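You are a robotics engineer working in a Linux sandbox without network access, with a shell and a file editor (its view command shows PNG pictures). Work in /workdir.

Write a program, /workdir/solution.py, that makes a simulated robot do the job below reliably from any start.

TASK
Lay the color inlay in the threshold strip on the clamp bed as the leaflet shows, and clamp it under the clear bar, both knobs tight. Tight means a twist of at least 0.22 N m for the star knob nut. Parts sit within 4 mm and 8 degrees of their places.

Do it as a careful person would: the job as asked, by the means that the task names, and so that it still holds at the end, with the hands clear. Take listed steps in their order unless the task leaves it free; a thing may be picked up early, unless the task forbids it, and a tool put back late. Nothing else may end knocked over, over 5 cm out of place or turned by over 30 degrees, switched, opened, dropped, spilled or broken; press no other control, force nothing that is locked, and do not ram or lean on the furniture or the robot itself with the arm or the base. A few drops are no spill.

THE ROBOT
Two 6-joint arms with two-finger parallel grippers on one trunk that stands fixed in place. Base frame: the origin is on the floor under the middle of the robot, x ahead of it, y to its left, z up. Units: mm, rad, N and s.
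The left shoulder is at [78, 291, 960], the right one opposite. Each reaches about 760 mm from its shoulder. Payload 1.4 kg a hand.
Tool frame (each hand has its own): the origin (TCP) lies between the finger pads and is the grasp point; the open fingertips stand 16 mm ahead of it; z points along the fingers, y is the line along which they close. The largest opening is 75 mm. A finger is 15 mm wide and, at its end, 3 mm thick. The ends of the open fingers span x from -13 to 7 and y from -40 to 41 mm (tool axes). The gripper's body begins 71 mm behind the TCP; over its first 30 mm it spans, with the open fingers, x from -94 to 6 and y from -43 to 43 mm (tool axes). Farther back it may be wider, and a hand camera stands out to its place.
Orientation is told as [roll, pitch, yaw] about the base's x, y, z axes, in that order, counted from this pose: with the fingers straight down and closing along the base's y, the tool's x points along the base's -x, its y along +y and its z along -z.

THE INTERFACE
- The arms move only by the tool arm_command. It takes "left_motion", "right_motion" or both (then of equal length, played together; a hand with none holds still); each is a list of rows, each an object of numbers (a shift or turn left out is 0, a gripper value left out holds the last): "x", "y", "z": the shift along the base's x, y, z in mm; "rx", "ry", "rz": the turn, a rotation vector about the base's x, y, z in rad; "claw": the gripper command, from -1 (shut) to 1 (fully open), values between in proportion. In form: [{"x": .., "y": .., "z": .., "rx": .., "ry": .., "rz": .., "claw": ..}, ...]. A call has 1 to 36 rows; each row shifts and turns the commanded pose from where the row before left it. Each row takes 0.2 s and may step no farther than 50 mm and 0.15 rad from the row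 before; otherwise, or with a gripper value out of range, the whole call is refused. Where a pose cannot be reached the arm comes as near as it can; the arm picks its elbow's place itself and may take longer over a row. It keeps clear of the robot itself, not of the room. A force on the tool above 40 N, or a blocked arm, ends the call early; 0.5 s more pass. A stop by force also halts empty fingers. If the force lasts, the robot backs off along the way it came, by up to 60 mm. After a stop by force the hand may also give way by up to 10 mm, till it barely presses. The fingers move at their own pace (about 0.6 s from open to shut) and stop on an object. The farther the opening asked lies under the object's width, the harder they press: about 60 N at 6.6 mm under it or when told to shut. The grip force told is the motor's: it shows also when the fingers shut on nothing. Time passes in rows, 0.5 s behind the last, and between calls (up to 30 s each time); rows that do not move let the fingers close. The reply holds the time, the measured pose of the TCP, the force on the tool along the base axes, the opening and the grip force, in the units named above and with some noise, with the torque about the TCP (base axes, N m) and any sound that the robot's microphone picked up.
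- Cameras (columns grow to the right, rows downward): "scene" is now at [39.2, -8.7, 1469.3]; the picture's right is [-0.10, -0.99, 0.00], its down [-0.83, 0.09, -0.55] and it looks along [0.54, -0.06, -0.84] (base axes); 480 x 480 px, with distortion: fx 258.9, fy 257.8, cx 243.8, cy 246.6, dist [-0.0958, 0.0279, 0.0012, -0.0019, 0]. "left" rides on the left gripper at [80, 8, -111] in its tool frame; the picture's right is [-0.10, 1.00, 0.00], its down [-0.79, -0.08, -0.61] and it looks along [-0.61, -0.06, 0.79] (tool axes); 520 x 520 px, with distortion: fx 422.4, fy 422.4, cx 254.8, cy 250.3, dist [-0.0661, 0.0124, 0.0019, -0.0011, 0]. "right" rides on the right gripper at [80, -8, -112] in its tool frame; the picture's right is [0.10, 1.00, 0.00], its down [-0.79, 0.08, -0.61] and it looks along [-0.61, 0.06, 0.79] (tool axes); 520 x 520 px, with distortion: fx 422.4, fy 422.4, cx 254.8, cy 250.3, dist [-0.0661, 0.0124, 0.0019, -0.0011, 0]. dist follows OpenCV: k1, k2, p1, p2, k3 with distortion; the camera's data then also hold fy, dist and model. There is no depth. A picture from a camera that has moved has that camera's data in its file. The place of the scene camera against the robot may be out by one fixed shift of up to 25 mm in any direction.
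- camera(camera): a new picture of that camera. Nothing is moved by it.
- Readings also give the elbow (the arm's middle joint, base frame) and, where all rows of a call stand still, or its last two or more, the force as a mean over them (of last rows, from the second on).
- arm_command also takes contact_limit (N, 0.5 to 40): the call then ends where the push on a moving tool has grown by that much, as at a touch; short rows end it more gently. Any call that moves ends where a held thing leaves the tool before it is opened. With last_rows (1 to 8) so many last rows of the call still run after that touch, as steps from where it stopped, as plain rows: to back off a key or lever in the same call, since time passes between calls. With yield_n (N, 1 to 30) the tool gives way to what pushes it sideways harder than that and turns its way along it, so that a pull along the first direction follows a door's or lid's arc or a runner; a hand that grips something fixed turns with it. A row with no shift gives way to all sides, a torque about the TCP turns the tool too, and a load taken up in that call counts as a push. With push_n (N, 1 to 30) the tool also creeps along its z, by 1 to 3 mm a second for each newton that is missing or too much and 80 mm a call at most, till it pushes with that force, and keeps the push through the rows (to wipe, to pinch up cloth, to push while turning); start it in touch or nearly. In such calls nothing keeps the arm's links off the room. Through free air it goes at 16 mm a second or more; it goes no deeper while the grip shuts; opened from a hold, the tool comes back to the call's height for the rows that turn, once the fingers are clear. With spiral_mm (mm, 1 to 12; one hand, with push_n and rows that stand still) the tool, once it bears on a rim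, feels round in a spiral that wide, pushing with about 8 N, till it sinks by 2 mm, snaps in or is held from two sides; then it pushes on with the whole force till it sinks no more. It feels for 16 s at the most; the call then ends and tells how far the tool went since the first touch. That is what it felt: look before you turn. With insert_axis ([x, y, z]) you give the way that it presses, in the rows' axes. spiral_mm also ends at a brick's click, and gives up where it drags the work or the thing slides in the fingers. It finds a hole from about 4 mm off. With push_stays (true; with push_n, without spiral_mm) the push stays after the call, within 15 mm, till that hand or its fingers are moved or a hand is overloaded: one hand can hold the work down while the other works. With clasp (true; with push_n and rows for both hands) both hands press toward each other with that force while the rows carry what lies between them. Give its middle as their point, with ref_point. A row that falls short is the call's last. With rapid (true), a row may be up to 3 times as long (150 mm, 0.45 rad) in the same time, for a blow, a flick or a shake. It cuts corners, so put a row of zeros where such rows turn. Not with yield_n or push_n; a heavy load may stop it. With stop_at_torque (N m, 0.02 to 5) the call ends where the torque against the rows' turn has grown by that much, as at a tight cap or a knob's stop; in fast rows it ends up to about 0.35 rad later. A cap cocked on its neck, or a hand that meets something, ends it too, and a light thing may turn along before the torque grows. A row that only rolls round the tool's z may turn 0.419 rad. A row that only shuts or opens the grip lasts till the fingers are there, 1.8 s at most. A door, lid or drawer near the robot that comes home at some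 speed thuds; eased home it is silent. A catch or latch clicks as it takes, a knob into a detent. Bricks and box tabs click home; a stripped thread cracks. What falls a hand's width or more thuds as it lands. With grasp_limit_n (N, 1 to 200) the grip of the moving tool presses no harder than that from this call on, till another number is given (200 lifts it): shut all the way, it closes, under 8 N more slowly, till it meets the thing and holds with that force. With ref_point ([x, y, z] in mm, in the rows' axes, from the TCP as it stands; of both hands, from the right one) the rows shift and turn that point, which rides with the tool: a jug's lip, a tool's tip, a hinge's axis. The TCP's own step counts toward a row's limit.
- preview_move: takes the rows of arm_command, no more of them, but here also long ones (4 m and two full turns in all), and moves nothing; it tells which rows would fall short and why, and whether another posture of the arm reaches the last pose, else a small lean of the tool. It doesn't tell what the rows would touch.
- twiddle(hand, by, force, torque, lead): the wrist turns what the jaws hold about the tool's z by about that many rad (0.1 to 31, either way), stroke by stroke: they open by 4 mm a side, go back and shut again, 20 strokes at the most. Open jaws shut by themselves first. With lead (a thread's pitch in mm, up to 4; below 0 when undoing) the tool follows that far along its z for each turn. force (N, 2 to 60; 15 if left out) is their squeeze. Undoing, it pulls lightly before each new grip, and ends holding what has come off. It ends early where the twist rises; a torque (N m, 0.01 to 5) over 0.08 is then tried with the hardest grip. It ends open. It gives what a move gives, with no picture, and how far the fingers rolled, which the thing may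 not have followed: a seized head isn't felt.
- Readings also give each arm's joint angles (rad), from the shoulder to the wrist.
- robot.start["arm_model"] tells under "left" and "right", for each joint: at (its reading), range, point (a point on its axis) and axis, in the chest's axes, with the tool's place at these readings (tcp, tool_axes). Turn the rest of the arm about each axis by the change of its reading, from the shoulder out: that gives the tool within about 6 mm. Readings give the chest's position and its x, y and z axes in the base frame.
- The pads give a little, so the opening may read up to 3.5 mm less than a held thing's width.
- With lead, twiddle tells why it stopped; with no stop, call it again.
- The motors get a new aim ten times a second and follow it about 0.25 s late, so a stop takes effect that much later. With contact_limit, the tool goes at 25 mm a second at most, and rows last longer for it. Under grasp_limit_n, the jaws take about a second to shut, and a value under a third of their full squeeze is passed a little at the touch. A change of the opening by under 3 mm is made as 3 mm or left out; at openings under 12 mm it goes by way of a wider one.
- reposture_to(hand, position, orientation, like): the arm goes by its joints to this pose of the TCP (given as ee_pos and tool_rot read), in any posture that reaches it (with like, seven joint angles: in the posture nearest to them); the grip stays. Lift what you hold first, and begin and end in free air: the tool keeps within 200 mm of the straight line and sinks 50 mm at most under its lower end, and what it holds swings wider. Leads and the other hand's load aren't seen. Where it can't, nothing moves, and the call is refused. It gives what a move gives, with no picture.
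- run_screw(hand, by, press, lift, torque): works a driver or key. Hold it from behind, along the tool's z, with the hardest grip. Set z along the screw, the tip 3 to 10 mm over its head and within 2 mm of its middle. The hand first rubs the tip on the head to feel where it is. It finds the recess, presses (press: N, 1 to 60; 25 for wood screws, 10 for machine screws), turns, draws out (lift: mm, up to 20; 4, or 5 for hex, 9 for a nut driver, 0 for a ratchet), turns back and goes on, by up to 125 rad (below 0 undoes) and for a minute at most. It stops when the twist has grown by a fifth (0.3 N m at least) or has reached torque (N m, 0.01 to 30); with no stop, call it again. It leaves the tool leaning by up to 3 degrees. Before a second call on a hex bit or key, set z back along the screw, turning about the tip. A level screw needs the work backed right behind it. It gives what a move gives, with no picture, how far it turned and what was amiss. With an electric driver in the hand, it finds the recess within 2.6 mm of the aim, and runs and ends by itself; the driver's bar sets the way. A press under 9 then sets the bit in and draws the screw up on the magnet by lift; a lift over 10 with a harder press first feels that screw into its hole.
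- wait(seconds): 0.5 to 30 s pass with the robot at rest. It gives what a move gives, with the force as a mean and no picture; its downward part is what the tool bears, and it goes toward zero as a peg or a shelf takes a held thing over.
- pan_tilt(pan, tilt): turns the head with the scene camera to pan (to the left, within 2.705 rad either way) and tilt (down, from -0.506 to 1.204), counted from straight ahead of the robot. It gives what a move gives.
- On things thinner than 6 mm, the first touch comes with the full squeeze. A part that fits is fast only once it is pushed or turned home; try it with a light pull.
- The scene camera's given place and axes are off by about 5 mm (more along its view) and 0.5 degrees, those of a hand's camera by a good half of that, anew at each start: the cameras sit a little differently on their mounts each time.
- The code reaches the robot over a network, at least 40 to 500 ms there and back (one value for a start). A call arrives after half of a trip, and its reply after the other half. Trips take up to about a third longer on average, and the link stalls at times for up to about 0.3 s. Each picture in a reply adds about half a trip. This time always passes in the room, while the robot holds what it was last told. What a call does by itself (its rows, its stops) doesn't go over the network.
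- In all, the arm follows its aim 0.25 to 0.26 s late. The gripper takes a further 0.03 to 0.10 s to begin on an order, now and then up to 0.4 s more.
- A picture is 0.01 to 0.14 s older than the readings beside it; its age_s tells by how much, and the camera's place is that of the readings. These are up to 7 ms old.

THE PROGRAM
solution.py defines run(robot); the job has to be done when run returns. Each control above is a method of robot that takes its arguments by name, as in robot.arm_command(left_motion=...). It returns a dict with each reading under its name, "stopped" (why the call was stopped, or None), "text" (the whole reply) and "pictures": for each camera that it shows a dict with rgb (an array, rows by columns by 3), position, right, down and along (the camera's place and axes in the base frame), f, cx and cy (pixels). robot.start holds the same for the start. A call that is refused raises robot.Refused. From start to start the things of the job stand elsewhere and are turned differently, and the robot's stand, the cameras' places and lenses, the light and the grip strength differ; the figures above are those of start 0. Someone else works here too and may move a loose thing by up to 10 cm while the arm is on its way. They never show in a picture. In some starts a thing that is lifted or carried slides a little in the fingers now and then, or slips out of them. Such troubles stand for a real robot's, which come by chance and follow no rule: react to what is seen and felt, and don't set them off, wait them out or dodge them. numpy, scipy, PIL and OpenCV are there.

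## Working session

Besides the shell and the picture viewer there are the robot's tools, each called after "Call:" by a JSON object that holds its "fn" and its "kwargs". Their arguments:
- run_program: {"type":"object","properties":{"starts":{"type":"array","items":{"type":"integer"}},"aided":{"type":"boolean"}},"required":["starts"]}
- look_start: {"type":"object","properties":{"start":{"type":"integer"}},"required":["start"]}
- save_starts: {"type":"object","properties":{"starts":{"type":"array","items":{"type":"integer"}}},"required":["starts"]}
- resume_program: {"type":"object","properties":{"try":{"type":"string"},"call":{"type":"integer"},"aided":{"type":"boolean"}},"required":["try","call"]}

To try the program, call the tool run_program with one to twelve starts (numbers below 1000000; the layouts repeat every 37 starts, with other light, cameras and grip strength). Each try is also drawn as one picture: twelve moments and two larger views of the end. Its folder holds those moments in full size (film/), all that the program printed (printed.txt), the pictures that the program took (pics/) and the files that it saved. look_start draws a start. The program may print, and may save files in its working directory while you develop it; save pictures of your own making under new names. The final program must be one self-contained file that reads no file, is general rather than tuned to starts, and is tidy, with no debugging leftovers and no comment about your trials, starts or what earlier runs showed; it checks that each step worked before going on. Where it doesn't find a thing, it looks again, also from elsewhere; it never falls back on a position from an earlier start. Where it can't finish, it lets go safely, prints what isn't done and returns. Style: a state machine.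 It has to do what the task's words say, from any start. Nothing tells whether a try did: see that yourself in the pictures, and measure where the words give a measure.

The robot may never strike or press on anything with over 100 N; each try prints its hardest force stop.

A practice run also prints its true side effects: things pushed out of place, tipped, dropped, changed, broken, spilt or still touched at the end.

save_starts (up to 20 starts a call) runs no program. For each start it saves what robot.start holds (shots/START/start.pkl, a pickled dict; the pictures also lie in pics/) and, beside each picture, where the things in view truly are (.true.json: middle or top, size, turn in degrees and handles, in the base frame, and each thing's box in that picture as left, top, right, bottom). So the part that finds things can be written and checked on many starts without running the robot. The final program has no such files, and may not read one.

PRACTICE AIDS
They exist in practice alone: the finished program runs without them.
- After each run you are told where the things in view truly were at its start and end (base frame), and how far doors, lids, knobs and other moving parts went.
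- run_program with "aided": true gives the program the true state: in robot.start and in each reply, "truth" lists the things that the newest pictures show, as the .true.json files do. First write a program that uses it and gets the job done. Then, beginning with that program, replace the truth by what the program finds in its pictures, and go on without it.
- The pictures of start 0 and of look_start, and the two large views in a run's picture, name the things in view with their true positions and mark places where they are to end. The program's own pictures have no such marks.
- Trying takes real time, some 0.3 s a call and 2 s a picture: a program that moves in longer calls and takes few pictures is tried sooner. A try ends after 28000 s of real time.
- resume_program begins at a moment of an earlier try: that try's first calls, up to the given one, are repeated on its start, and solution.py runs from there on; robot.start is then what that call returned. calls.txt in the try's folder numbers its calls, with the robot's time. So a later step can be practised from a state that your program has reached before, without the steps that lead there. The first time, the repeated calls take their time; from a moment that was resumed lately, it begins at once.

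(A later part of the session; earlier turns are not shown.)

```bash
cd /workdir && mkdir -p bak/10 && cp src/*.py bak/10/ && wc -l src/*.py && cat dev/build.sh && cat src/00_head.py src/10_geom.py src/20_arm.py
```

```text
    15 src/00_head.py
   179 src/10_geom.py
   339 src/20_arm.py
   123 src/30_view.py
   172 src/40_things.py
   126 src/50_fit.py
   334 src/55_find.py
   394 src/60_bench.py
   217 src/70_plan.py
   421 src/80_work.py
   192 src/82_clasp.py
   105 src/85_screw.py
   216 src/90_job.py
  2833 total
#!/bin/bash
# usage: build.sh final | build.sh [extra files]
cd /workdir
if [ "$1" = final ]; then cat src/*.py | grep -v '#dbg$' > solution.py; else cat src/*.py dev/debug.py "$@" > solution.py; fi
python3 -c "compile(open('solution.py').read(),'s','exec')" && wc -l solution.py
python3 dev/lint.py
"""Lays the colour inlay in the threshold strip and clamps it under the clear bar."""

import collections
import contextlib
import enum
import functools
import itertools
import math

import cv2
import numpy as np
from scipy.optimize import least_squares
from scipy.spatial import ConvexHull
from scipy.spatial.transform import Rotation

# ----------------------------------------------------------------- geometry

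UP = np.array([0.0, 0.0, 1.0])
FINGERS_DOWN = np.diag([-1.0, 1.0, -1.0])


def spin(axis, angle):
    """The rotation about axis 0, 1 or 2; an array of angles gives an array of rotations."""
    R = np.zeros(np.shape(angle) + (3, 3))
    i, j = (axis + 1) % 3, (axis + 2) % 3
    R[..., axis, axis] = 1
    R[..., i, i] = R[..., j, j] = np.cos(angle)
    R[..., j, i] = np.sin(angle)
    R[..., i, j] = -R[..., j, i]
    return R


def rot_x(angle):
    return spin(0, angle)


def rot_y(angle):
    return spin(1, angle)


def rot_z(angle):
    return spin(2, angle)


def rot_exp(v):
    v = np.asarray(v, float)
    angle = np.linalg.norm(v, axis=-1)[..., None, None]
    K = np.cross(np.eye(3), v[..., None, :])
    return np.eye(3) + np.sinc(angle / math.pi) * K + np.sinc(angle / math.tau) ** 2 / 2 * K @ K


def rot_log(R):
    return Rotation.from_matrix(R.reshape(-1, 3, 3)).as_rotvec().reshape(R.shape[:-1])


def unit(v):
    v = np.asarray(v, float)
    return v / (np.linalg.norm(v, axis=-1, keepdims=True) + 1e-12)


def wrap(a, period=math.tau):
    return (a + period / 2) % period - period / 2


def pose(p=(0, 0, 0), R=np.eye(3)):
    T = np.zeros(np.broadcast_shapes(np.shape(p)[:-1], np.shape(R)[:-2]) + (4, 4))
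    T[..., :3, 3], T[..., :3, :3], T[..., 3, 3] = p, R, 1
    return T


def inverse(T):
    R = np.swapaxes(T[..., :3, :3], -1, -2)
    return pose(-(R @ T[..., :3, 3:])[..., 0], R)


def apply(T, points):
    moved = np.asarray(points, float) @ np.swapaxes(T[..., :3, :3], -1, -2)
    return moved + (T[:3, 3] if T.ndim == 2 else T[..., None, :3, 3])


def shifted(T, d):
    return pose(T[..., :3, 3] + d, T[..., :3, :3])


def nudged(T, x):
    """T shifted by x[:3] and turned by x[3:] about its own origin, in the parent's axes."""
    return pose(T[..., :3, 3] + x[..., :3], rot_exp(x[..., 3:]) @ T[..., :3, :3])


def offset(T, origin):
    """The x for which nudged(origin, x) is T."""
    turn = rot_log(T[..., :3, :3] @ np.swapaxes(origin[..., :3, :3], -1, -2))
    return np.concatenate([T[..., :3, 3] - origin[..., :3, 3], turn], axis=-1)


def distance(A, B):
    x = offset(A, B)
    return np.linalg.norm(x[:3]), np.linalg.norm(x[3:])


def heading(T):
    return math.atan2(T[1, 0], T[0, 0])


def tilt(T):
    return math.acos(np.clip(T[2, 2], -1, 1))


def attitude(yaw, lean=0.0, roll=0.0):
    """Hand turned by yaw, leaning about its closing axis, which roll takes out of level."""
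    return rot_z(yaw) @ rot_x(roll) @ rot_y(lean) @ FINGERS_DOWN


def grid(*axes):
    """Every combination of the given values, as one flat array for each axis."""
    return [a.ravel() for a in np.meshgrid(*axes, indexing="ij")]


def degrees(first, last, step):
    return np.radians(np.arange(first, last + step / 2, step))


def in_batches(function, poses, size):
    """One number for each pose, worked out for so many poses at a time."""
    flat = poses.reshape(-1, 4, 4)
    return np.concatenate([function(some) for some in np.array_split(flat, 1 + len(flat) // size)]).reshape(poses.shape[:-2])


def lowest(R, points):
    """The height of the lowest of the points, turned by each of many rotations."""
    return functools.reduce(np.minimum, (R[..., 2, :] @ point for point in points[ConvexHull(points).vertices]))


def logistic(x):
    return 1 / (1 + np.exp(-np.clip(x, -30, 30)))


class Solid:
    """A convex body with points sampled along its edges, from a least radius outward."""

    def __init__(self, corners, spacing=2.0, fillet=0.0, beyond=0.0):
        hull = ConvexHull(corners)
        self.corners = hull.points[hull.vertices]
        self.fillet = fillet
        planes = []
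        for e in hull.equations:
            if not any(e[:3] @ p[:3] > 0.99999 for p in planes):
                planes.append(e)
        self.planes = np.array(planes)
        on = abs(self.corners @ self.planes[:, :3].T + self.planes[:, 3]) < 0.02
        rows = []
        for i, j in itertools.combinations(range(len(self.corners)), 2):
            faces = np.nonzero(on[i] & on[j])[0]
            if len(faces) == 2:
                a, d = self.corners[i], self.corners[j] - self.corners[i]
                count = max(1, int(np.linalg.norm(d) / spacing))
                normals = self.planes[faces, :3].ravel()
                rows += [np.r_[a + d * k / (count + 1), unit(d), normals, np.linalg.norm(d) / count]
                         for k in range(1, count + 1)]
        rows = np.array([row for row in rows if math.hypot(*row[:2]) >= beyond])
        self.points, self.tangents, self.face_a, self.face_b, self.lengths = np.split(rows, [3, 6, 9, 12], axis=1)

    def hollowed(self):
        """Turns the edges into those of a recess of this shape, open at the top."""
        level = abs(self.tangents[:, 2]) < 0.5
        self.points, self.tangents, self.lengths = self.points[level], self.tangents[level], self.lengths[level]
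        self.face_a = -(self.face_a + self.face_b)[level] * (1, 1, 0)
        self.face_b = 0 * self.face_a + UP
        return self

    def hides(self, eye, points, margin=0.0):
        """Whether the sight lines from eye to the points pass through the body (its own frame)."""
        grown = self.planes[:, 3] - self.fillet - margin
        start = self.planes[:, :3] @ eye + grown
        rate = (points - eye) @ self.planes[:, :3].T
        t = -start / np.where(abs(rate) < 1e-9, 1e-9, rate)
        enter = np.where(rate < 0, t, 0).max(axis=1)
        leave = np.where(rate >= 0, t, 1).min(axis=1)
        return enter < leave


def prism(outline, low, high):
    return [(x, y, z) for x, y in outline for z in (low, high)]


def box(length, width, low, high):
    return prism([(i * length / 2, j * width / 2) for i in (-1, 1) for j in (-1, 1)], low, high)


def lathe(profile, centre=(0, 0), sides=16):
    turns = np.arange(sides) * 2 * math.pi / sides
    return [(centre[0] + r * math.cos(a), centre[1] + r * math.sin(a), z) for r, z in profile for a in turns]




# ----------------------------------------------------------------- the arms

UPPER_ARM, FOREARM, FOREARM_BEND = 264.0, math.hypot(245, 60), math.atan2(60, 245)
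SHOULDER_LINK, WRIST_LINK = 20.0, 74.0
TCP_FROM_WRIST = np.array([43.8, 0.0, 166.3])
JOINT_LOW = np.array([-2.583, -1.536, 0.035, -1.536, 0.035, -2.059])
JOINT_HIGH = np.array([3.019, 2.059, 2.7, 1.536, 3.107, 2.059])
FRICTION = np.array([2.8, 7.0, 3.5, 4.5, 4.5, 4.0]) / 1000
MOST_SAG = np.array([20.0, 50.0, 50.0, 80.0, 80.0, 80.0]) / 1000
STIFFNESS = np.array([80.0, 80.0, 80.0, 10.0, 10.0, 10.0]) * 1000
FULL_OPENING = 75.0
STAND_FRONT_TOP = np.array([170.0, 852.0])
HAND_BALLS = np.array([(80, 0, -111, 15), (-44, 0, -166, 26), (-44, 0, -71, 62), (0, 0, 0, 20)], float)
UNMODELLED = np.diag(np.array([0.4, 0.4, 0.4, 0.001, 0.001, 0.001]) ** 2)


class Setback(Exception):
    """A step did not work out; the state machine decides how to go on."""


def shoulder(side):
    return np.array([60.0, -300.0 * side, 960.0])


def forward(side, q):
    """Tool poses in the base frame for joint angles q (the six that move)."""
    swing, lift, elbow, wrist, sideways, roll = np.moveaxis(q, -1, 0)
    tip, fore = lift + elbow + wrist - math.pi, lift + elbow - FOREARM_BEND
    out = SHOULDER_LINK + UPPER_ARM * np.sin(lift) + FOREARM * np.sin(fore) - WRIST_LINK * np.sin(tip)
    up = UPPER_ARM * np.cos(lift) + FOREARM * np.cos(fore) - WRIST_LINK * np.cos(tip)
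    R = rot_z(side * swing) @ rot_y(tip) @ rot_x(side * (math.pi / 2 - sideways)) @ rot_z(-side * roll)
    R = R @ FINGERS_DOWN
    p = np.stack([out * np.cos(swing), side * out * np.sin(swing), up], axis=-1)
    return pose(p + shoulder(side) + R @ TCP_FROM_WRIST, R)


def backward(side, T):
    """Joint angles for tool poses, and how far the elbow is from stretched out, in mm."""
    w = T[..., :3, 3] - T[..., :3, :3] @ TCP_FROM_WRIST - shoulder(side)
    swing = np.arctan2(w[..., 1], w[..., 0])
    R = rot_z(-swing) @ T[..., :3, :3]
    tip, sideways = np.arctan2(-R[..., 0, 2], -R[..., 2, 2]), np.arcsin(np.clip(R[..., 1, 2], -1, 1))
    R = rot_x(-sideways) @ rot_y(-tip) @ R @ FINGERS_DOWN
    out = np.hypot(w[..., 0], w[..., 1]) - SHOULDER_LINK + WRIST_LINK * np.sin(tip)
    up = w[..., 2] + WRIST_LINK * np.cos(tip)
    span = np.hypot(out, up)
    bend = np.arccos(np.clip((span ** 2 - UPPER_ARM ** 2 - FOREARM ** 2) / (2 * UPPER_ARM * FOREARM), -1, 1))
    lift = np.arctan2(out, up) - np.arctan2(FOREARM * np.sin(bend), UPPER_ARM + FOREARM * np.cos(bend))
    elbow = bend + FOREARM_BEND
    roll = -side * np.arctan2(R[..., 1, 0], R[..., 0, 0])
    q = [side * swing, lift, elbow, tip + math.pi - lift - elbow, math.pi / 2 - side * sideways, roll]
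    return np.stack(q, axis=-1), UPPER_ARM + FOREARM - span


def gravity_torques(side, q):
    """Rough torques of the arm's own weight on its joints, in N m."""
    swing, lift, elbow, wrist, sideways, roll = np.moveaxis(q, -1, 0)
    tip = lift + elbow + wrist - math.pi
    upper, fore = UPPER_ARM * np.sin(lift), FOREARM * np.sin(lift + elbow - FOREARM_BEND)
    bent = rot_y(tip) @ rot_x(side * (math.pi / 2 - sideways))
    R = bent @ rot_z(-side * roll) @ FINGERS_DOWN
    hand = R @ np.array([20.0, 0.0, 60.0])
    moment = np.cross(hand, -0.9 * UP)
    at_wrist = 0.9 * hand[..., 0] - 1.15 * WRIST_LINK * np.sin(tip)
    at_elbow = at_wrist + 2.0 * fore
    torques = [0 * swing, at_elbow + 3.3 * upper, at_elbow, at_wrist,
               -side * (moment * bent[..., 0]).sum(-1), side * (moment * R[..., 2]).sum(-1)]
    return np.stack(torques, axis=-1) / 102


class Calibration:
    """Where a hand truly is on the bench, given its joint readings; learnt from pictures.

    The unknowns are the joints' zero errors, their sag under load and their play, small
    displacements of the arm's foot and of the hand on the wrist, and a smooth drift of the hand's
    place with the posture, which is largest where the elbow is nearly straight.
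    """

    ZERO, SAG, PLAY, FOOT, FLANGE, DRIFT = (slice(6 * k, 6 * k + 6 if k < 5 else None) for k in range(6))
    SPREAD = np.r_[[0.03] * 6, 1e-6, 0.003, 0.003, 0.015, 0.02, 0.02, 0.002, [0.0007] * 5,
                   [18.0] * 3, [0.012] * 3, [1.0] * 3, [0.004] * 3,
                   np.outer([1.5] * 6 + [0], [1, 1, 1]).ravel() + np.r_[[0] * 18, 6, 1, 2]]

    def __init__(self, side, base):
        self.side, self.base = side, base
        self.x = np.zeros(len(self.SPREAD))
        self.covariance = np.diag(self.SPREAD ** 2)
        self.sightings = []
        self.slack = np.zeros(6)
        self.last_miss = np.eye(4)

    def moved(self, change):
        """Follows each joint through its play, from -1 to 1."""
        self.slack = np.clip(self.slack + change / 0.004, -1, 1)

    def modelled(self, q, slack, x):
        straight = np.logaddexp(0, (0.98 - q[..., 2:3]) / 0.04) * 0.1
        shapes = np.concatenate([q - (0.2, 0.8, 1.0, 1.1, 1.57, 0.0), straight], axis=-1) * (1, 1, 1, 1, 1, 0.3, 1)
        drift = (shapes[..., None] * x[..., self.DRIFT].reshape(*x.shape[:-1], 7, 3)).sum(axis=-2)
        true = q + x[..., self.ZERO] + x[..., self.SAG] * gravity_torques(self.side, q) + x[..., self.PLAY] * slack
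        T = shifted(forward(self.side, true), (rot_z(self.side * q[..., 0]) @ drift[..., None])[..., 0])
        foot = pose(shoulder(self.side))
        return self.base @ nudged(foot, x[..., self.FOOT]) @ inverse(foot) @ T @ nudged(np.eye(4), x[..., self.FLANGE])

    def slopes(self, q, slack):
        steps = self.SPREAD * 1e-3
        T = self.modelled(q[:, None], slack[:, None], self.x + np.diag(steps))
        return np.swapaxes(offset(T, self.modelled(q, slack, self.x)[:, None]), 1, 2) / steps

    def tool(self, q):
        return self.modelled(q, self.slack, self.x) @ self.last_miss

    def joints(self, T, margin=0.08):
        """The readings at which the tool is truly at T, and whether the arm gets there with a margin to its stops."""
        told = inverse(self.base) @ T
        for _ in range(4):
            q, spare = backward(self.side, told)
            told = forward(self.side, q) @ inverse(self.tool(q)) @ T
        q, spare = backward(self.side, told)
        inside = np.all((q > JOINT_LOW + margin) & (q < JOINT_HIGH - margin), axis=-1)
        return q, inside & (spare > 0.5 + 40 * margin)

    def noise(self, J):
        loose = J[..., self.ZERO] * (0.0015, 0.0005, 0.0005, 0.0015, 0.0012, 0.0012)
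        return loose @ np.swapaxes(loose, -1, -2) + UNMODELLED

    def doubt(self, q):
        J = self.slopes(q[None], self.slack[None])[0]
        return J @ self.covariance @ J.T + self.noise(J)

    def learn(self, q, T, information):
        """Takes in that the tool was seen at T."""
        noise = self.noise(self.slopes(q[None], self.slack[None])[0])
        weight = np.linalg.inv(np.eye(6) + information @ noise) @ information
        self.sightings.append((q, self.slack, T, (weight + weight.T) / 2))
        Q, slack, seen, W = (np.array(column) for column in zip(*self.sightings[-120:]))
        prior = np.diag(self.SPREAD ** -2.0)
        for _ in range(3):
            J, e = self.slopes(Q, slack), offset(self.modelled(Q, slack, self.x), seen)
            trust = 1 / (1 + np.einsum("ni,nij,nj->n", e, W, e) / 40)
            JW = np.swapaxes(J, 1, 2) @ W * trust[:, None, None]
            self.covariance = np.linalg.inv(prior + (JW @ J).sum(axis=0))
            self.x = self.x - self.covariance @ (prior @ self.x + np.einsum("naj,nj->a", JW, e))
        self.last_miss = inverse(self.modelled(q, self.slack, self.x)) @ T


def between(a, b, shares):
    return np.add(a, np.outer(shares, np.subtract(b, a)))


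def eased(count):
    """Shares of a way for count rows, with a gentle start and end."""
    speed = np.minimum(1, np.minimum(np.arange(1, count + 1), np.arange(count, 0, -1)) / 3)
    return np.cumsum(speed) / speed.sum()


class Lag:
    """By how much each joint stays behind its aim, learnt from the moves through free air.

    There is a sag that changes slowly with posture and load, and a drag against the way that the
    joint last went, which grows up to the joint's friction.
    """

    def __init__(self):
        self.sag, self.friction, self.drag = np.zeros(6), FRICTION, np.zeros(6)
        self.covariance = np.array([np.diag([0.003, friction / 2]) ** 2 for friction in FRICTION])

    def follow(self, change):
        self.drag = np.clip(self.drag + change, -self.friction, self.friction)
        self.covariance[:, 0, 0] += 2e-5 * abs(change).max()

    def load_changed(self):
        self.covariance[:, 0, 0] += 0.015 ** 2

    def unload(self):
        self.sag = np.zeros(6)
        self.load_changed()

    def learn(self, lag):
        share = self.drag / self.friction
        slope = np.c_[np.ones(6), share]
        spread = (self.covariance * slope[:, None]).sum(axis=2)
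        gain = spread / ((spread * slope).sum(axis=1, keepdims=True) + 0.002 ** 2)
        self.covariance -= gain[:, :, None] * spread[:, None]
        self.covariance += np.diag([0.0008, 0.0002]) ** 2
        sag, friction = gain.T * (lag - self.sag - self.drag)
        self.sag = np.clip(self.sag + sag, -MOST_SAG, MOST_SAG)
        self.friction = np.clip(self.friction + friction, FRICTION / 3, FRICTION * 3)
        self.drag = share * self.friction


class Stopped(Setback):
    """The robot ended a move early."""


def play(parts, rest=1, opening=None, **options):
    """Sends one arm, or both together, through their aims, which are joint angles."""
    motions = {arm.name + "_motion": arm.rows(aims, rest) for arm, aims in parts.items()}
    for rows in motions.values():
        if opening is not None:
            rows[0]["claw"] = float(np.clip(2 * opening / FULL_OPENING - 1, -1, 1))
    for first in range(0, len(rows), 36):
        some = {name: rows[first:first + 36] for name, rows in motions.items()}
        reply = next(iter(parts)).robot.arm_command(**some, **options)
        for arm in parts:
            arm.read(reply)
        if reply["stopped"] or "hand out of reach" in reply["text"]:
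            for arm in parts:
                arm.aim, arm.lag.drag = arm.q, np.zeros(6)
                arm.lag.load_changed()
                arm.dead_ends += [arm.q] * (f"{arm.name} hand out of reach" in reply["text"])
            raise Stopped(f"a move was {reply['stopped'] or 'cut short'}")


class Arm:
    """Moves one arm through true poses on the bench, making up for the lag of its joints."""

    def __init__(self, robot, name):
        self.robot, self.name = robot, name
        self.side = 1 if name == "right" else -1
        self.model, self.lag = Calibration(self.side, np.eye(4)), Lag()
        self.q = np.delete(robot.start[name + "_joint angles"], 2)
        self.read(robot.start)
        self.aim = self.q
        self.told_mount = inverse(forward(self.side, self.q)) @ View(robot.start["pictures"][name]).told
        self.mount = self.told_mount
        self.held, self.in_hand, self.dead_ends = None, None, []

    def read(self, reply):
        R = Rotation.from_euler("xyz", reply[self.name + "_tool_rot"]).as_matrix()
        q = backward(self.side, pose(reply[self.name + "_ee_pos"], R @ FINGERS_DOWN))[0]
        self.model.moved(q - self.q)
        self.q = q
        self.opening = float(reply[self.name + "_grip_width"])
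        self.moment = np.array(reply[self.name + "_moment"], float)
        trace(self, reply)  #dbg

    @property
    def tool(self):
        return self.model.tool(self.q)

    def crowding(self, q):
        """A cost for postures that bring the hand near the robot's own stand, or near where the arm has fallen short."""
        beyond = apply(forward(self.side, q), HAND_BALLS[:, :3])[..., ::2] - STAND_FRONT_TOP
        room = np.linalg.norm(np.maximum(beyond, 0), axis=-1) + np.minimum(beyond.max(axis=-1), 0) - HAND_BALLS[:, 3]
        return 0.4 * np.maximum(16 - room.min(axis=-1), 0) + 4 * sum(abs(q - end).max(axis=-1) < 0.3 for end in self.dead_ends)

    def joints(self, poses):
        """Joint angles for true poses; where the arm falls just short of one, the hand leans out a little."""
        places, q, reached = poses[..., :3, 3], 0.0, np.zeros(poses.shape[:-2], bool)
        axes = unit(np.cross(places - apply(self.model.base, shoulder(self.side)), UP))
        for lean in degrees(0, 6, 0.5):
            leaning, reachable = self.model.joints(pose(places, rot_exp(lean * axes) @ poses[..., :3, :3]), 0.0)
            q, reached = np.where(reached[..., None], q, leaning), reached | reachable
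            if reached.all():
                return q
        raise Setback(f"the {self.name} arm does not reach there")

    def rows(self, aims, rest):
        """The rows of a call that goes through the aims, which are joint angles, and then stands still."""
        aims = np.array([self.aim, *aims, *[aims[-1] if len(aims) else self.aim] * rest])
        for change in np.diff(aims, axis=0):
            self.lag.follow(change)
        self.aim, poses = aims[-1], forward(self.side, aims)
        return [dict(zip(("x", "y", "z", "rx", "ry", "rz"), map(float, step))) for step in offset(poses[1:], poses[:-1])]

    def play(self, aims, rest=1, opening=None, **options):
        play({self: aims}, rest, opening, **options)

    def sampled(self, way, step):
        """As few points on way(shares), a curve of joint angles, as the step in mm allows."""
        for count in itertools.count(2):
            aims = way(np.r_[0, eased(count)])
            x = offset(forward(self.side, aims[1:]), forward(self.side, aims[:-1]))
            if np.linalg.norm(x[:, :3], axis=1).max() < step and np.linalg.norm(x[:, 3:], axis=1).max() < min(0.12, step / 80):
                return aims[1:]

    def sweep(self, way, step=42.0, opening=None):
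        self.play(self.sampled(way, step), 2, opening)
        self.lag.learn(self.aim - self.q)

    def slopes(self, q):
        """How the fingertips shift and turn with each joint."""
        tips = forward(self.side, q + 1e-5 * np.eye(7, 6)) @ pose(FINGER_LENGTH * UP)
        return offset(tips[:6], tips[6]) / 1e-5

    def way_to(self, T, step, force=(0, 0, 0)):
        """Aims that take up the joints' friction and then lead to the true pose T, to push there with a force."""
        end = self.joints(T)
        drag = self.lag.friction * np.clip((end - self.q) / 0.002, -1, 1)
        start = self.aim - self.lag.drag + drag
        end = end + self.lag.sag + drag + self.slopes(end)[:, :3] @ force / STIFFNESS
        return [start, *self.sampled(lambda shares: between(start, end, shares), step)]

    def move(self, T, step=6.0, opening=None):
        """A short, fine move through free air."""
        self.play(self.way_to(T, step), 1, opening)
        self.lag.learn(self.aim - self.q)
        log("     move", show(offset(self.tool, T)), "sag", self.lag.sag * 1000, self.lag.friction * 1000)  #dbg

    def settle(self, T, within=0.7, axes=(1, 1, 0.5), tries=4):
        for _ in range(tries):
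            self.move(T)
            error = offset(self.tool, T)
            if np.linalg.norm(error[:3] * axes) < within and np.linalg.norm(error[3:]) < 0.012:
                return
        if np.linalg.norm(error[:3]) > 6:
            self.lag.unload()
            raise Setback(f"something is in the way of the {self.name} hand")

    def press(self, T, force=(0, 0, 0), step=3.0):
        """Heads for T, where the hand is to meet something and push on it; returns how far it ends from T."""
        self.play(self.way_to(T, step, force), 2)
        log("     press", show(offset(self.tool, T)))  #dbg
        return offset(self.tool, T)

    def way_along(self, poses, forces):
        """Aims that lead the tool through true poses, a row for each, pushing with one force or one for each."""
        joints = self.joints(poses)
        drags = self.lag.friction * np.clip(np.gradient(joints, axis=0) / 0.002, -1, 1)
        forces = np.broadcast_to(forces, (len(joints), 3))
        return joints + self.lag.sag + drags + [self.slopes(q)[:, :3] @ f / STIFFNESS for q, f in zip(joints, forces)]

    def follow(self, poses, forces=(0, 0, 0), rest=1, **options):
        self.play(self.way_along(poses, forces), rest, **options)

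    def relax(self, opening=None, down=0.0):
        """Takes all strain but a downward force out of the joints, so that the hand stays put when it then lets go."""
        aim = self.q + self.lag.sag - down * self.slopes(self.q)[:, 2] / STIFFNESS
        self.play(between(self.aim, aim, (0.5, 1)))
        self.lag.drag = np.zeros(6)
        if opening is not None:
            self.play([], opening=opening, grasp_limit_n=200)

    def set_opening(self, opening, force=200):
        self.play([], opening=opening, grasp_limit_n=force)
        self.play([], rest=2)
```

```bash
cd /workdir && cat src/30_view.py src/40_things.py src/50_fit.py
```

```text
# ----------------------------------------------------------------- pictures

TINT = np.array([-0.837, -0.546, 0.0])


def hues(colour):
    """Red and blue against green, and the brightness of green, all as logarithms."""
    logs = np.log(colour + 4)
    return np.stack([logs[..., 0] - logs[..., 1], logs[..., 2] - logs[..., 1], logs[..., 1]], axis=-1)


class View:
    """One picture, with the pose of its camera and the pixels that the hand leaves free."""

    def __init__(self, picture, T=None):
        self.image = picture["rgb"].astype(np.float32)
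        self.size = self.image.shape[1::-1]
        self.focal = np.array([picture["f"], picture.get("fy", picture["f"])], float)
        self.centre = np.array([picture["cx"], picture["cy"]], float)
        self.dist = np.array(picture.get("dist", np.zeros(5)), float)
        u, _, vt = np.linalg.svd(np.array([picture["right"], picture["down"], picture["along"]], float).T)
        self.told = pose(picture["position"], u @ vt)
        self.T = self.told if T is None else T
        self.free = np.ones(self.image.shape[:2], np.uint8)
        self.wood, self.untinted, self.glare = None, 0.0, 255.0

    def tint(self, colours):
        """The green that the clear bar adds to both wood and table; where red is overexposed, it is feigned."""
        return (hues(colours) @ TINT - self.untinted) * (colours[..., 0] < self.glare)

    def pixels(self, local):
        """Pixels of points in the camera's frame; those out of sight land far outside."""
        depth = np.maximum(local[..., 2], 1e-3)
        x, y = np.clip(local[..., 0] / depth, -1.6, 1.6), np.clip(local[..., 1] / depth, -1.6, 1.6)
        k1, k2, p1, p2, k3 = self.dist
        r2 = x * x + y * y
        k = 1 + r2 * (k1 + r2 * (k2 + r2 * k3))
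        bent = [x * k + 2 * p1 * x * y + p2 * (r2 + 2 * x * x), y * k + p1 * (r2 + 2 * y * y) + 2 * p2 * x * y]
        return np.stack(bent, axis=-1) * self.focal + self.centre

    def project(self, points):
        return self.pixels(apply(inverse(self.T), points))

    def rays(self, pixels):
        """Sight lines in the camera's frame, scaled to a depth of one."""
        K = np.array([[self.focal[0], 0, self.centre[0]], [0, self.focal[1], self.centre[1]], [0, 0, 1]])
        flat = cv2.undistortPoints(np.array(pixels, float).reshape(-1, 1, 2), K, self.dist).reshape(-1, 2)
        return np.c_[flat, np.ones(len(flat))]

    def on_level(self, pixels, z):
        d = self.rays(pixels) @ self.T[:3, :3].T
        return self.T[:3, 3] + d * ((z - self.T[2, 3]) / np.minimum(d[:, 2], -1e-3))[:, None]

    def is_free(self, pixels, border=4):
        u, v = np.moveaxis(np.rint(pixels).astype(int), -1, 0)
        inside = (u >= border) & (v >= border) & (u < self.size[0] - border) & (v < self.size[1] - border)
        return inside & (self.free[v * inside, u * inside] > 0)

    def sample(self, pixels, image=None):
        at = np.asarray(pixels, np.float32)
        image = self.image if image is None else image
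        return cv2.remap(image, at[..., 0], at[..., 1], cv2.INTER_LINEAR, borderMode=cv2.BORDER_REPLICATE)


def edge_points(solid, eye, creases=False, grazing=0.0):
    """The outline of a solid as seen from eye: points, tangents and outward directions.

    A face that is turned to the eye by less than grazing mirrors what is round it, and counts as hidden.
    """
    sight = unit(solid.points - eye)
    least, most = np.sort([-(face * sight).sum(1) for face in (solid.face_a, solid.face_b)], axis=0)
    keep = (most > grazing) & ((least <= grazing) | creases & (least > 0.15))
    out = unit(np.cross(solid.tangents, sight))
    out *= np.where((out * (solid.face_a + solid.face_b)).sum(1) < 0, -1, 1)[:, None]
    points = solid.points + solid.fillet * out
    return points[keep], solid.tangents[keep], out[keep]


def find_edges(view, T, points, tangents, out, reach, likeness=None, gap=2.5):
    """Searches across each model edge point for the picture's edge.

    Returns the points that were in sight, the lines found (in the camera's frame, scaled so that
    line . point / depth is a distance in pixels) and the strength of each edge.
    """
    M = inverse(view.T) @ T
    at = view.pixels(apply(M, points))
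    along = unit(view.pixels(apply(M, points + 0.2 * tangents)) - at)
    across = along[:, ::-1] * [1, -1]
    across *= np.where((across * (view.pixels(apply(M, points + 0.2 * out)) - at)).sum(1) < 0, -1, 1)[:, None]
    seen = view.is_free(at) & (apply(M, points)[:, 2] > 20)
    if not seen.any():
        return np.zeros((0, 3)), np.zeros((0, 3)), np.zeros(0)
    points, at, along, across = points[seen], at[seen], along[seen], across[seen]
    pad = int(2 * gap)
    steps = np.arange(-int(2 * reach) - pad, int(2 * reach) + pad + 1) / 2
    probes = at[:, None] + steps[:, None] * across[:, None]
    profile = sum(view.sample(probes + k * along[:, None]) for k in (-1.5, -0.5, 0.5, 1.5)) / 4
    n = len(steps)
    slope = np.linalg.norm(profile[:, pad + 2:n - pad + 2] - profile[:, pad - 2:n - pad - 2], axis=2)
    score = np.minimum(slope, 40 + 0.15 * slope) * view.is_free(probes[:, pad:-pad], 2)
    if likeness is not None:
        score = score * likeness(profile[:, :-2 * pad], profile[:, 2 * pad:])
    score[:, 1:-1] *= (slope[:, 1:-1] >= slope[:, :-2]) & (slope[:, 1:-1] >= slope[:, 2:])
    steps = steps[pad:-pad]
    best = 1 + np.argmax((score * np.exp(-0.5 * (steps / reach) ** 2))[:, 1:-1], axis=1)
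    rows = np.arange(len(best))
    before, peak, after = (slope[rows, best + k] for k in (-1, 0, 1))
    fine = np.clip(0.25 * (before - after) / np.minimum(before - 2 * peak + after, -1e-6), -0.25, 0.25)
    found = at + (steps[best] + fine)[:, None] * across
    lines = np.cross(view.rays(found), view.rays(found + along))
    lines *= view.focal[0] / np.linalg.norm(lines[:, :2], axis=1, keepdims=True)
    return points, lines, score[rows, best]


def edge_errors(M, points, lines):
    """Pixel distances of model points from their lines, and the derivatives by nudged(M, x)."""
    arm = points @ M[:3, :3].T
    local = arm + M[:3, 3]
    errors = (lines * local).sum(1) / local[:, 2]
    slope = (lines - errors[:, None] * UP) / local[:, 2:]
    return errors, np.c_[slope, np.cross(arm, slope)]




# ----------------------------------------------------------------- the things of the job
# The bench frame has the base's axes, and its origin on the board under the middle of the bed.
# Each thing's own frame has its length along x and its origin in the middle of its underside.

BOARD_HEIGHT, TABLE = 752.0, -12.0
BED_TOP, STUD_TOP, STUD_PLACE, STUD_RADIUS = 20.0, 60.3, 152.3, 4.0
STRIP_SIZE, GROOVE_SIZE = (264.0, 56.0, 12.0), (241.4, 30.6, 3.0)
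GROOVE_FLOOR = STRIP_SIZE[2] - GROOVE_SIZE[2]
BAR_SIZE = (336.0, 34.0, 12.0)
PIECE_WIDTH, PIECE_HEIGHT, JOINT = 29.6, 12.1, 0.2
SLACK = GROOVE_SIZE[0] - 240 + 20 * JOINT
KNOB_HEIGHT, HUB_HEIGHT, HUB_RADIUS, LOBE_RADIUS, PITCH = 23.0, 11.3, 9.7, 19.4, 1.25
ACROSS = pose(R=rot_z(-math.pi / 2))
HALF_TURN = pose(R=rot_z(math.pi))

BED = Solid(box(92.5, 340.8, 3.4, BED_TOP - 1.8), 4.0, fillet=1.8)
BOARD = Solid(np.add(box(310.0, 800.0, TABLE, 0.0), (-20, 0, 0)), 6.0)
PINS = [Solid(lathe([(4, BED_TOP), (4, BED_TOP + 4.5), (2, BED_TOP + 7.8)], centre), 1.5)
        for centre in [(0, 136.9), (0, -136.9), *itertools.product((-32.7, 32.7), (-95.2, 95.2))]]
STUDS = [Solid(lathe([(STUD_RADIUS, BED_TOP), (STUD_RADIUS, STUD_TOP - 1.5), (3, STUD_TOP)], (0, y)), 2.0)
         for y in (STUD_PLACE, -STUD_PLACE)]

# The leaflet's pattern, in the order of laying: for the left half of the groove, each piece's
# middle and the ends of its far and near sides. The right half is the same, turned half round.
PATTERN = [
    ("black", -105, (-15, 15), (-15, 3)),
    ("pink", -84, (-6, 18), (-18, 6)),
    ("green", -60, (-6, 6), (-18, 18)),
    ("brown", -36, (-18, 18), (-6, 6)),
    ("blue", -12, (-6, 18), (-18, 6)),
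]

# Hues of level faces against the board's wood, and what is added on a side, over wood or table.
HUES = {
    "wood": (0, 0, -0.1), "shaded wood": (0.04, -0.12, -0.9), "table": (-0.15, 0.23, -0.15),
    "orange": (0.55, -0.4, -0.5), "white": (-0.13, 0.22, 0.3), "black": (-0.11, 0.21, -0.8),
    "pink": (0.1, 0.19, 0.0), "green": (-0.27, -0.12, -0.12), "brown": (0.2, -0.02, -0.45),
    "blue": (-0.36, 0.46, -0.26),
}
SHADES = np.array([(0.15, -0.2, -0.85), (0.02, -0.03, -0.85)])
HUE_WEIGHTS = np.array([1.0, 1.0, 0.3])


Jaw = collections.namedtuple("Jaw", "axis centre half_height shifts skews fit_to_lay")


class Kind:
    """The shape and colour of a loose part, the ways in which it can lie and the ways to grip it."""

    def __init__(self, name, colour, solids, downs, period, jaws, force):
        self.name, self.colour, self.solids, self.period = name, colour, solids, period
        self.jaws, self.force = jaws, force
        self.corners = np.vstack([solid.corners for solid in solids])
        self.height = self.corners[:, 2].max()
        self.radius = np.linalg.norm(self.corners[:, :2], axis=1).max()
        self.long, self.middle = self.radius > 50, self.height / 2 * UP
        self.rim = np.vstack([self.corners, *(solid.points for solid in solids)])
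        self.surface = np.vstack([self.corners[::1 + len(self.corners) // 20], self.rim[len(self.corners)::3]])
        self.edged = solids
        turns = np.cross(downs, -UP) + (1e-9, 0, 0)
        self.rests = rot_exp(unit(turns) * np.arccos(unit(downs) @ -UP)[:, None])
        ups = self.rests[:, 2]
        self.crowns = self.middle + 0.9 * ups * (ups @ (self.corners - self.middle).T).max(axis=1, keepdims=True)

    def likeness(self, colours, wood):
        """From 0 to 1, how well the colours suit some face of this kind."""
        off, misfits = (hues(colours) - wood - HUES[self.colour]) * HUE_WEIGHTS, []
        for shade in SHADES * HUE_WEIGHTS:
            depth = np.clip(off @ shade / (shade @ shade), -0.2, 1.3)
            misfits.append(((off - depth[..., None] * shade) ** 2).sum(-1))
        return np.exp(-(np.minimum(*misfits) / 0.17 ** 2) ** 2)


class Piece(Kind):
    def __init__(self, colour, middle, far, near):
        half, level = PIECE_WIDTH / 2, PIECE_HEIGHT / 2
        outline = np.array([(far[0], half), (far[1], half), (near[1], -half), (near[0], -half)], float)
        outline[:, 0] += JOINT * np.array([1, -1, -1, 1])
        sides = unit((np.roll(outline, -1, axis=0) - outline) @ [(0, 1, 0), (-1, 0, 0)])
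        period = math.pi if far[0] == -near[1] else math.tau
        centre = np.r_[max(far[0], near[0]) + min(far[1], near[1]), 0, 2 * level] / 2
        jaws = [Jaw(sides[0], centre, level, (-2.5, 0, 2.5), (0, 12, -12, 22, -22), True),
                Jaw(UP, centre, 12, (0,), (0, 15, -15, 30, -30), False)]
        # Slanted sides would squeeze out of a grip, unless one pad lies flat and the other on the corner opposite.
        for k in (1,) if period == math.pi else (1, 3):
            depths = (outline[k] - outline) @ sides[k, :2]
            across = np.r_[outline[depths.argmax()], 0] + depths.max() / 2 * sides[k]
            jaws.append(Jaw(sides[k], 0.8 * across * (period > math.pi) + level * UP, level, (0,), (0, 12, -12), False))
        same_turned_over = far[0] == -far[1] and near[0] == -near[1]
        solid = Solid(prism(outline, 0, PIECE_HEIGHT), 3.0)
        super().__init__(colour + " piece", colour, [solid], [-UP, *[UP] * (not same_turned_over), *sides], period, jaws, 14)
        self.own_gap = (GROOVE_SIZE[0] - 240) / 2 + 2 * JOINT * (middle + 120) / 24
        seat = pose((middle - self.own_gap, 0, GROOVE_FLOOR))
        self.seats = [seat, HALF_TURN @ seat]
        self.slant = (far[0] - near[0]) / (2 * half)


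class Knob(Kind):
    def __init__(self):
        turns = degrees(-20, 20, 8)
        lobe = (LOBE_RADIUS - 1.9 + 1.9 * np.cos(6 * turns))[:, None] * np.stack([np.cos(turns), np.sin(turns)], axis=1)
        pair = np.array(prism([*lobe, *-lobe], HUB_HEIGHT, KNOB_HEIGHT - 1.1))
        star = [Solid(pair @ rot_z(turn), 4.0, beyond=16.3) for turn in degrees(0, 120, 60)]
        hub = Solid(lathe([(HUB_RADIUS, 0), (HUB_RADIUS, KNOB_HEIGHT)], sides=12), 30.0)
        jaws = [Jaw(rot_z(turn)[:, 0], (HUB_HEIGHT + 2) * UP, 6, (0,), (0, 12, -12), True) for turn in degrees(30, 150, 60)]
        downs = [-UP, UP, (0, 1, 0), (0, 0.88, -0.47)]
        super().__init__("knob", "black", [*star, hub], downs, math.pi / 3, jaws, 20)
        self.edged = star


class Slab(Kind):
    def __init__(self, name, colour, size, skews):
        jaws = [Jaw(np.eye(3)[1], size[2] / 2 * UP, size[2] / 2, np.arange(-120, 121, 20), skews, True)]
        super().__init__(name, colour, [Solid(box(*size[:2], 0, size[2]), 3.0)], [-UP], math.pi, jaws, 60)
        self.size = size


class Strip(Slab):
    def __init__(self):
        super().__init__("strip", "white", STRIP_SIZE, (0, 8, -8))
        (length, width, height), (long, wide, _) = STRIP_SIZE, GROOVE_SIZE
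        rims = [np.add(box(length, (width - wide) / 2, 0, height), (0, k * (width + wide) / 4, 0)) for k in (1, -1)]
        rims += [np.add(box((length - long) / 2, width, 0, height), (k * (length + long) / 4, 0, 0)) for k in (1, -1)]
        self.edged = [self.solids[0], Solid(box(long, wide, GROOVE_FLOOR, height), 3.1).hollowed()]
        self.solids = [Solid(corners, 1e3) for corners in (box(length, width, 0, GROOVE_FLOOR), *rims)]


def inward_of(seat):
    """The way from a seat toward the middle of the groove, in the strip's frame."""
    return -np.sign(seat[0, 3]) * np.eye(3)[0]


class Thing:
    """A loose part, with its pose on the bench where that is known and the grips that were tried on it.

    A laid piece has a seat in the strip's frame, as far out in the groove as it can get. It was last
    seen inward of that by a gap; with its kind's own gap, it is just where the leaflet shows it.
    """

    def __init__(self, kind):
        self.kind, self.T, self.last_place, self.laid = kind, None, None, False
        self.seat, self.gap, self.tried = np.eye(4), 0.0, []

    def forget(self):
        if self.T is not None:
            self.last_place = self.middle
        self.T, self.laid = None, False

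    @property
    def middle(self):
        return apply(self.T, self.kind.middle)

    @property
    def in_strip(self):
        return shifted(self.seat, max(self.gap, 0) * inward_of(self.seat))


PIECES = [Piece(*row) for row in PATTERN]
KNOB, STRIP, BAR = Knob(), Strip(), Slab("bar", None, BAR_SIZE, range(-30, 31, 6))

# One finger, with y counted outward from its pad.
FINGER_OUTER = np.array([[5.64, 3.22, 13.17], [5.84, 7.55, -11.96], [6.13, 24.87, -53.99]])
FINGER_INNER = np.array([[-7.49, -0.52, 12.38], [-51.3, 2.24, -35.8]])
FINGER_TIP = np.array([[4.22, 0.21, 16.97], [4.92, 2.03, 18.02]])
FINGER_LENGTH, FINGER_EDGE, HEEL = 17.0, 6.0, (-93.0, 0.0, -54.0)


def both_fingers(points, opening):
    points = np.asarray(points, float) + (0, opening / 2, 0)
    return points, points * (1, -1, 1)


# ----------------------------------------------------------------- fitting shapes to pictures

Fit = collections.namedtuple("Fit", "T information share count")


def spread(*sigmas):
    return np.diag(np.array(sigmas, float) ** 2)


def in_axes(R, doubt):
    return np.kron(np.eye(2), R) @ doubt @ np.kron(np.eye(2), R.T)


def narrowing(reach):
    return [*np.geomspace(reach, 2, 1 + int(math.log2(reach))), 2]


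def fit_edges(views, T, outline, doubt, reaches, centre=None):
    """Moves a shape from pose T until its outline lies on the edges in the pictures.

    outline(view, eye, reach) yields (points, tangents, outward directions, likeness) in the shape's
    frame. doubt is the covariance of the pose about centre. The share of the fit is the part of
    the outline in sight that found its edge.
    """
    centre, prior = T if centre is None else centre, np.linalg.inv(doubt)
    information, share, count = np.zeros((6, 6)), 0.0, 0
    for reach in reaches:
        matches, expected = [], 0
        for view in views:
            eye = apply(inverse(T), view.T[:3, 3])
            for points, tangents, out, likeness in outline(view, eye, reach):
                points, lines, strength = find_edges(view, T, points, tangents, out, reach, likeness)
                expected += len(points)
                matches.append((view.T, points[strength > 6], lines[strength > 6]))
        if sum(len(points) for _, points, _ in matches) < 6:
            return Fit(T, np.zeros((6, 6)), 0.0, 0)
        for _ in range(4):
            errors, slopes = [], []
            for camera, points, lines in matches:
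                e, J = edge_errors(inverse(camera) @ T, points, lines)
                errors.append(e)
                slopes.append(J @ np.kron(np.eye(2), camera[:3, :3].T))
            e, J = np.concatenate(errors), np.vstack(slopes)
            w = 1 / (1 + (e / max(0.6, reach / 3)) ** 2) / max(1.8, reach / 3) ** 2
            information = J.T @ (J * w[:, None])
            T = nudged(T, -np.linalg.solve(information + prior, J.T @ (w * e) + prior @ offset(T, centre)))
        count = int((abs(e) < 1.2).sum())
        share = count / expected
    return Fit(T, information, share, count)


DIRECTIONS = np.stack([np.cos(degrees(0, 345, 15)), np.sin(degrees(0, 345, 15))])


def extent(points):
    """How far a cloud of picture points reaches in each direction."""
    return (points @ DIRECTIONS).max(axis=-2)


class Blob:
    """A patch of one colour, by its extent on the camera's undistorted picture plane."""

    def __init__(self, view, mask):
        contour = max(cv2.findContours(mask, cv2.RETR_EXTERNAL, cv2.CHAIN_APPROX_NONE)[0], key=len)
        self.view, self.mask, self.area = view, mask, int(mask.sum())
        rim = contour[:, 0].astype(float)
        reach = view.rays(rim)[:, :2] @ DIRECTIONS * view.focal[0]
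        self.extent = reach.max(axis=0) + 0.4
        self.whole = view.is_free(rim[reach.argmax(axis=0)] + 3 * DIRECTIONS.T, 1)
        self.middle = np.argwhere(mask).mean(axis=0)[::-1]

    def errors(self, corners, T):
        """By how many pixels the shape at T oversteps the patch; where that is cut off, only falling short counts."""
        local = apply(inverse(self.view.T) @ T, corners)
        over = extent(local[..., :2] / np.maximum(local[..., 2:], 10)) * self.view.focal[0] - self.extent
        return np.where(self.whole, over, np.minimum(over, 0))

    def fit(self, corners, T, doubt):
        root = np.linalg.cholesky(doubt)

        def residuals(z):
            return np.r_[self.errors(corners, nudged(T, root @ z)) / 1.5, z]

        best = least_squares(residuals, np.zeros(6), loss="soft_l1", max_nfev=25)
        return nudged(T, root @ best.x), best.cost


def blobs(view, mask, smallest):
    mask = cv2.morphologyEx(mask.astype(np.uint8) & view.free, cv2.MORPH_OPEN, np.ones((3, 3), np.uint8))
    count, labels, stats, _ = cv2.connectedComponentsWithStats(mask, connectivity=4)
    found = [Blob(view, (labels == k).astype(np.uint8)) for k in range(1, count) if stats[k, 4] >= smallest]
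    return sorted(found, key=lambda blob: -blob.area)


def finger_outline(opening):
    shares = np.linspace(0.15, 0.85, 12)
    edges = [(*FINGER_OUTER[:2], (0, 1, 0), shares), (*FINGER_OUTER[1:], (0, 1, 0), shares),
             (*FINGER_INNER, (0, -1, 0), shares), (*FINGER_TIP, (0, 0, 1), (0.4, 0.6))]
    points = np.vstack([between(a, b, s) for a, b, _, s in edges])
    tangents = np.vstack([np.tile(unit(b - a), (len(s), 1)) for a, b, _, s in edges])
    out = np.vstack([np.tile(o, (len(s), 1)) for _, _, o, s in edges])

    def darker_inside(inside, outside):
        return np.clip((outside.sum(-1) - inside.sum(-1)) / 150, 0, 1) * (inside.max(-1) < 110)

    parts = [np.vstack(both_fingers(a, w)) for a, w in ((points, opening), (tangents, 0), (out, 0))]
    return lambda view, eye, reach: [(*parts, darker_inside)]


def find_mount(arm, picture):
    """Where the camera sits on the hand, from where it sees the open fingers."""
    view = View(picture, np.eye(4))
    doubt = spread(3, 3, 3, 0.002, 0.002, 0.002)
    fit = fit_edges([view], inverse(arm.told_mount), finger_outline(arm.opening), doubt, (22, 14, 8, 4, 3))
    return inverse(fit.T), fit.share


def hide_fingers(view, arm):
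    covered = np.zeros_like(view.free)
    finger = np.vstack([FINGER_TIP, FINGER_OUTER, [(6, 32, -70), (-60, 2, -60)], FINGER_INNER[::-1]])
    for corners in both_fingers(finger, arm.opening):
        cv2.fillPoly(covered, [np.int32(view.pixels(apply(inverse(arm.mount), corners)))], 1)
    covered[372:] = 1
    view.free = 1 - cv2.dilate(covered, np.ones((9, 9), np.uint8))
```

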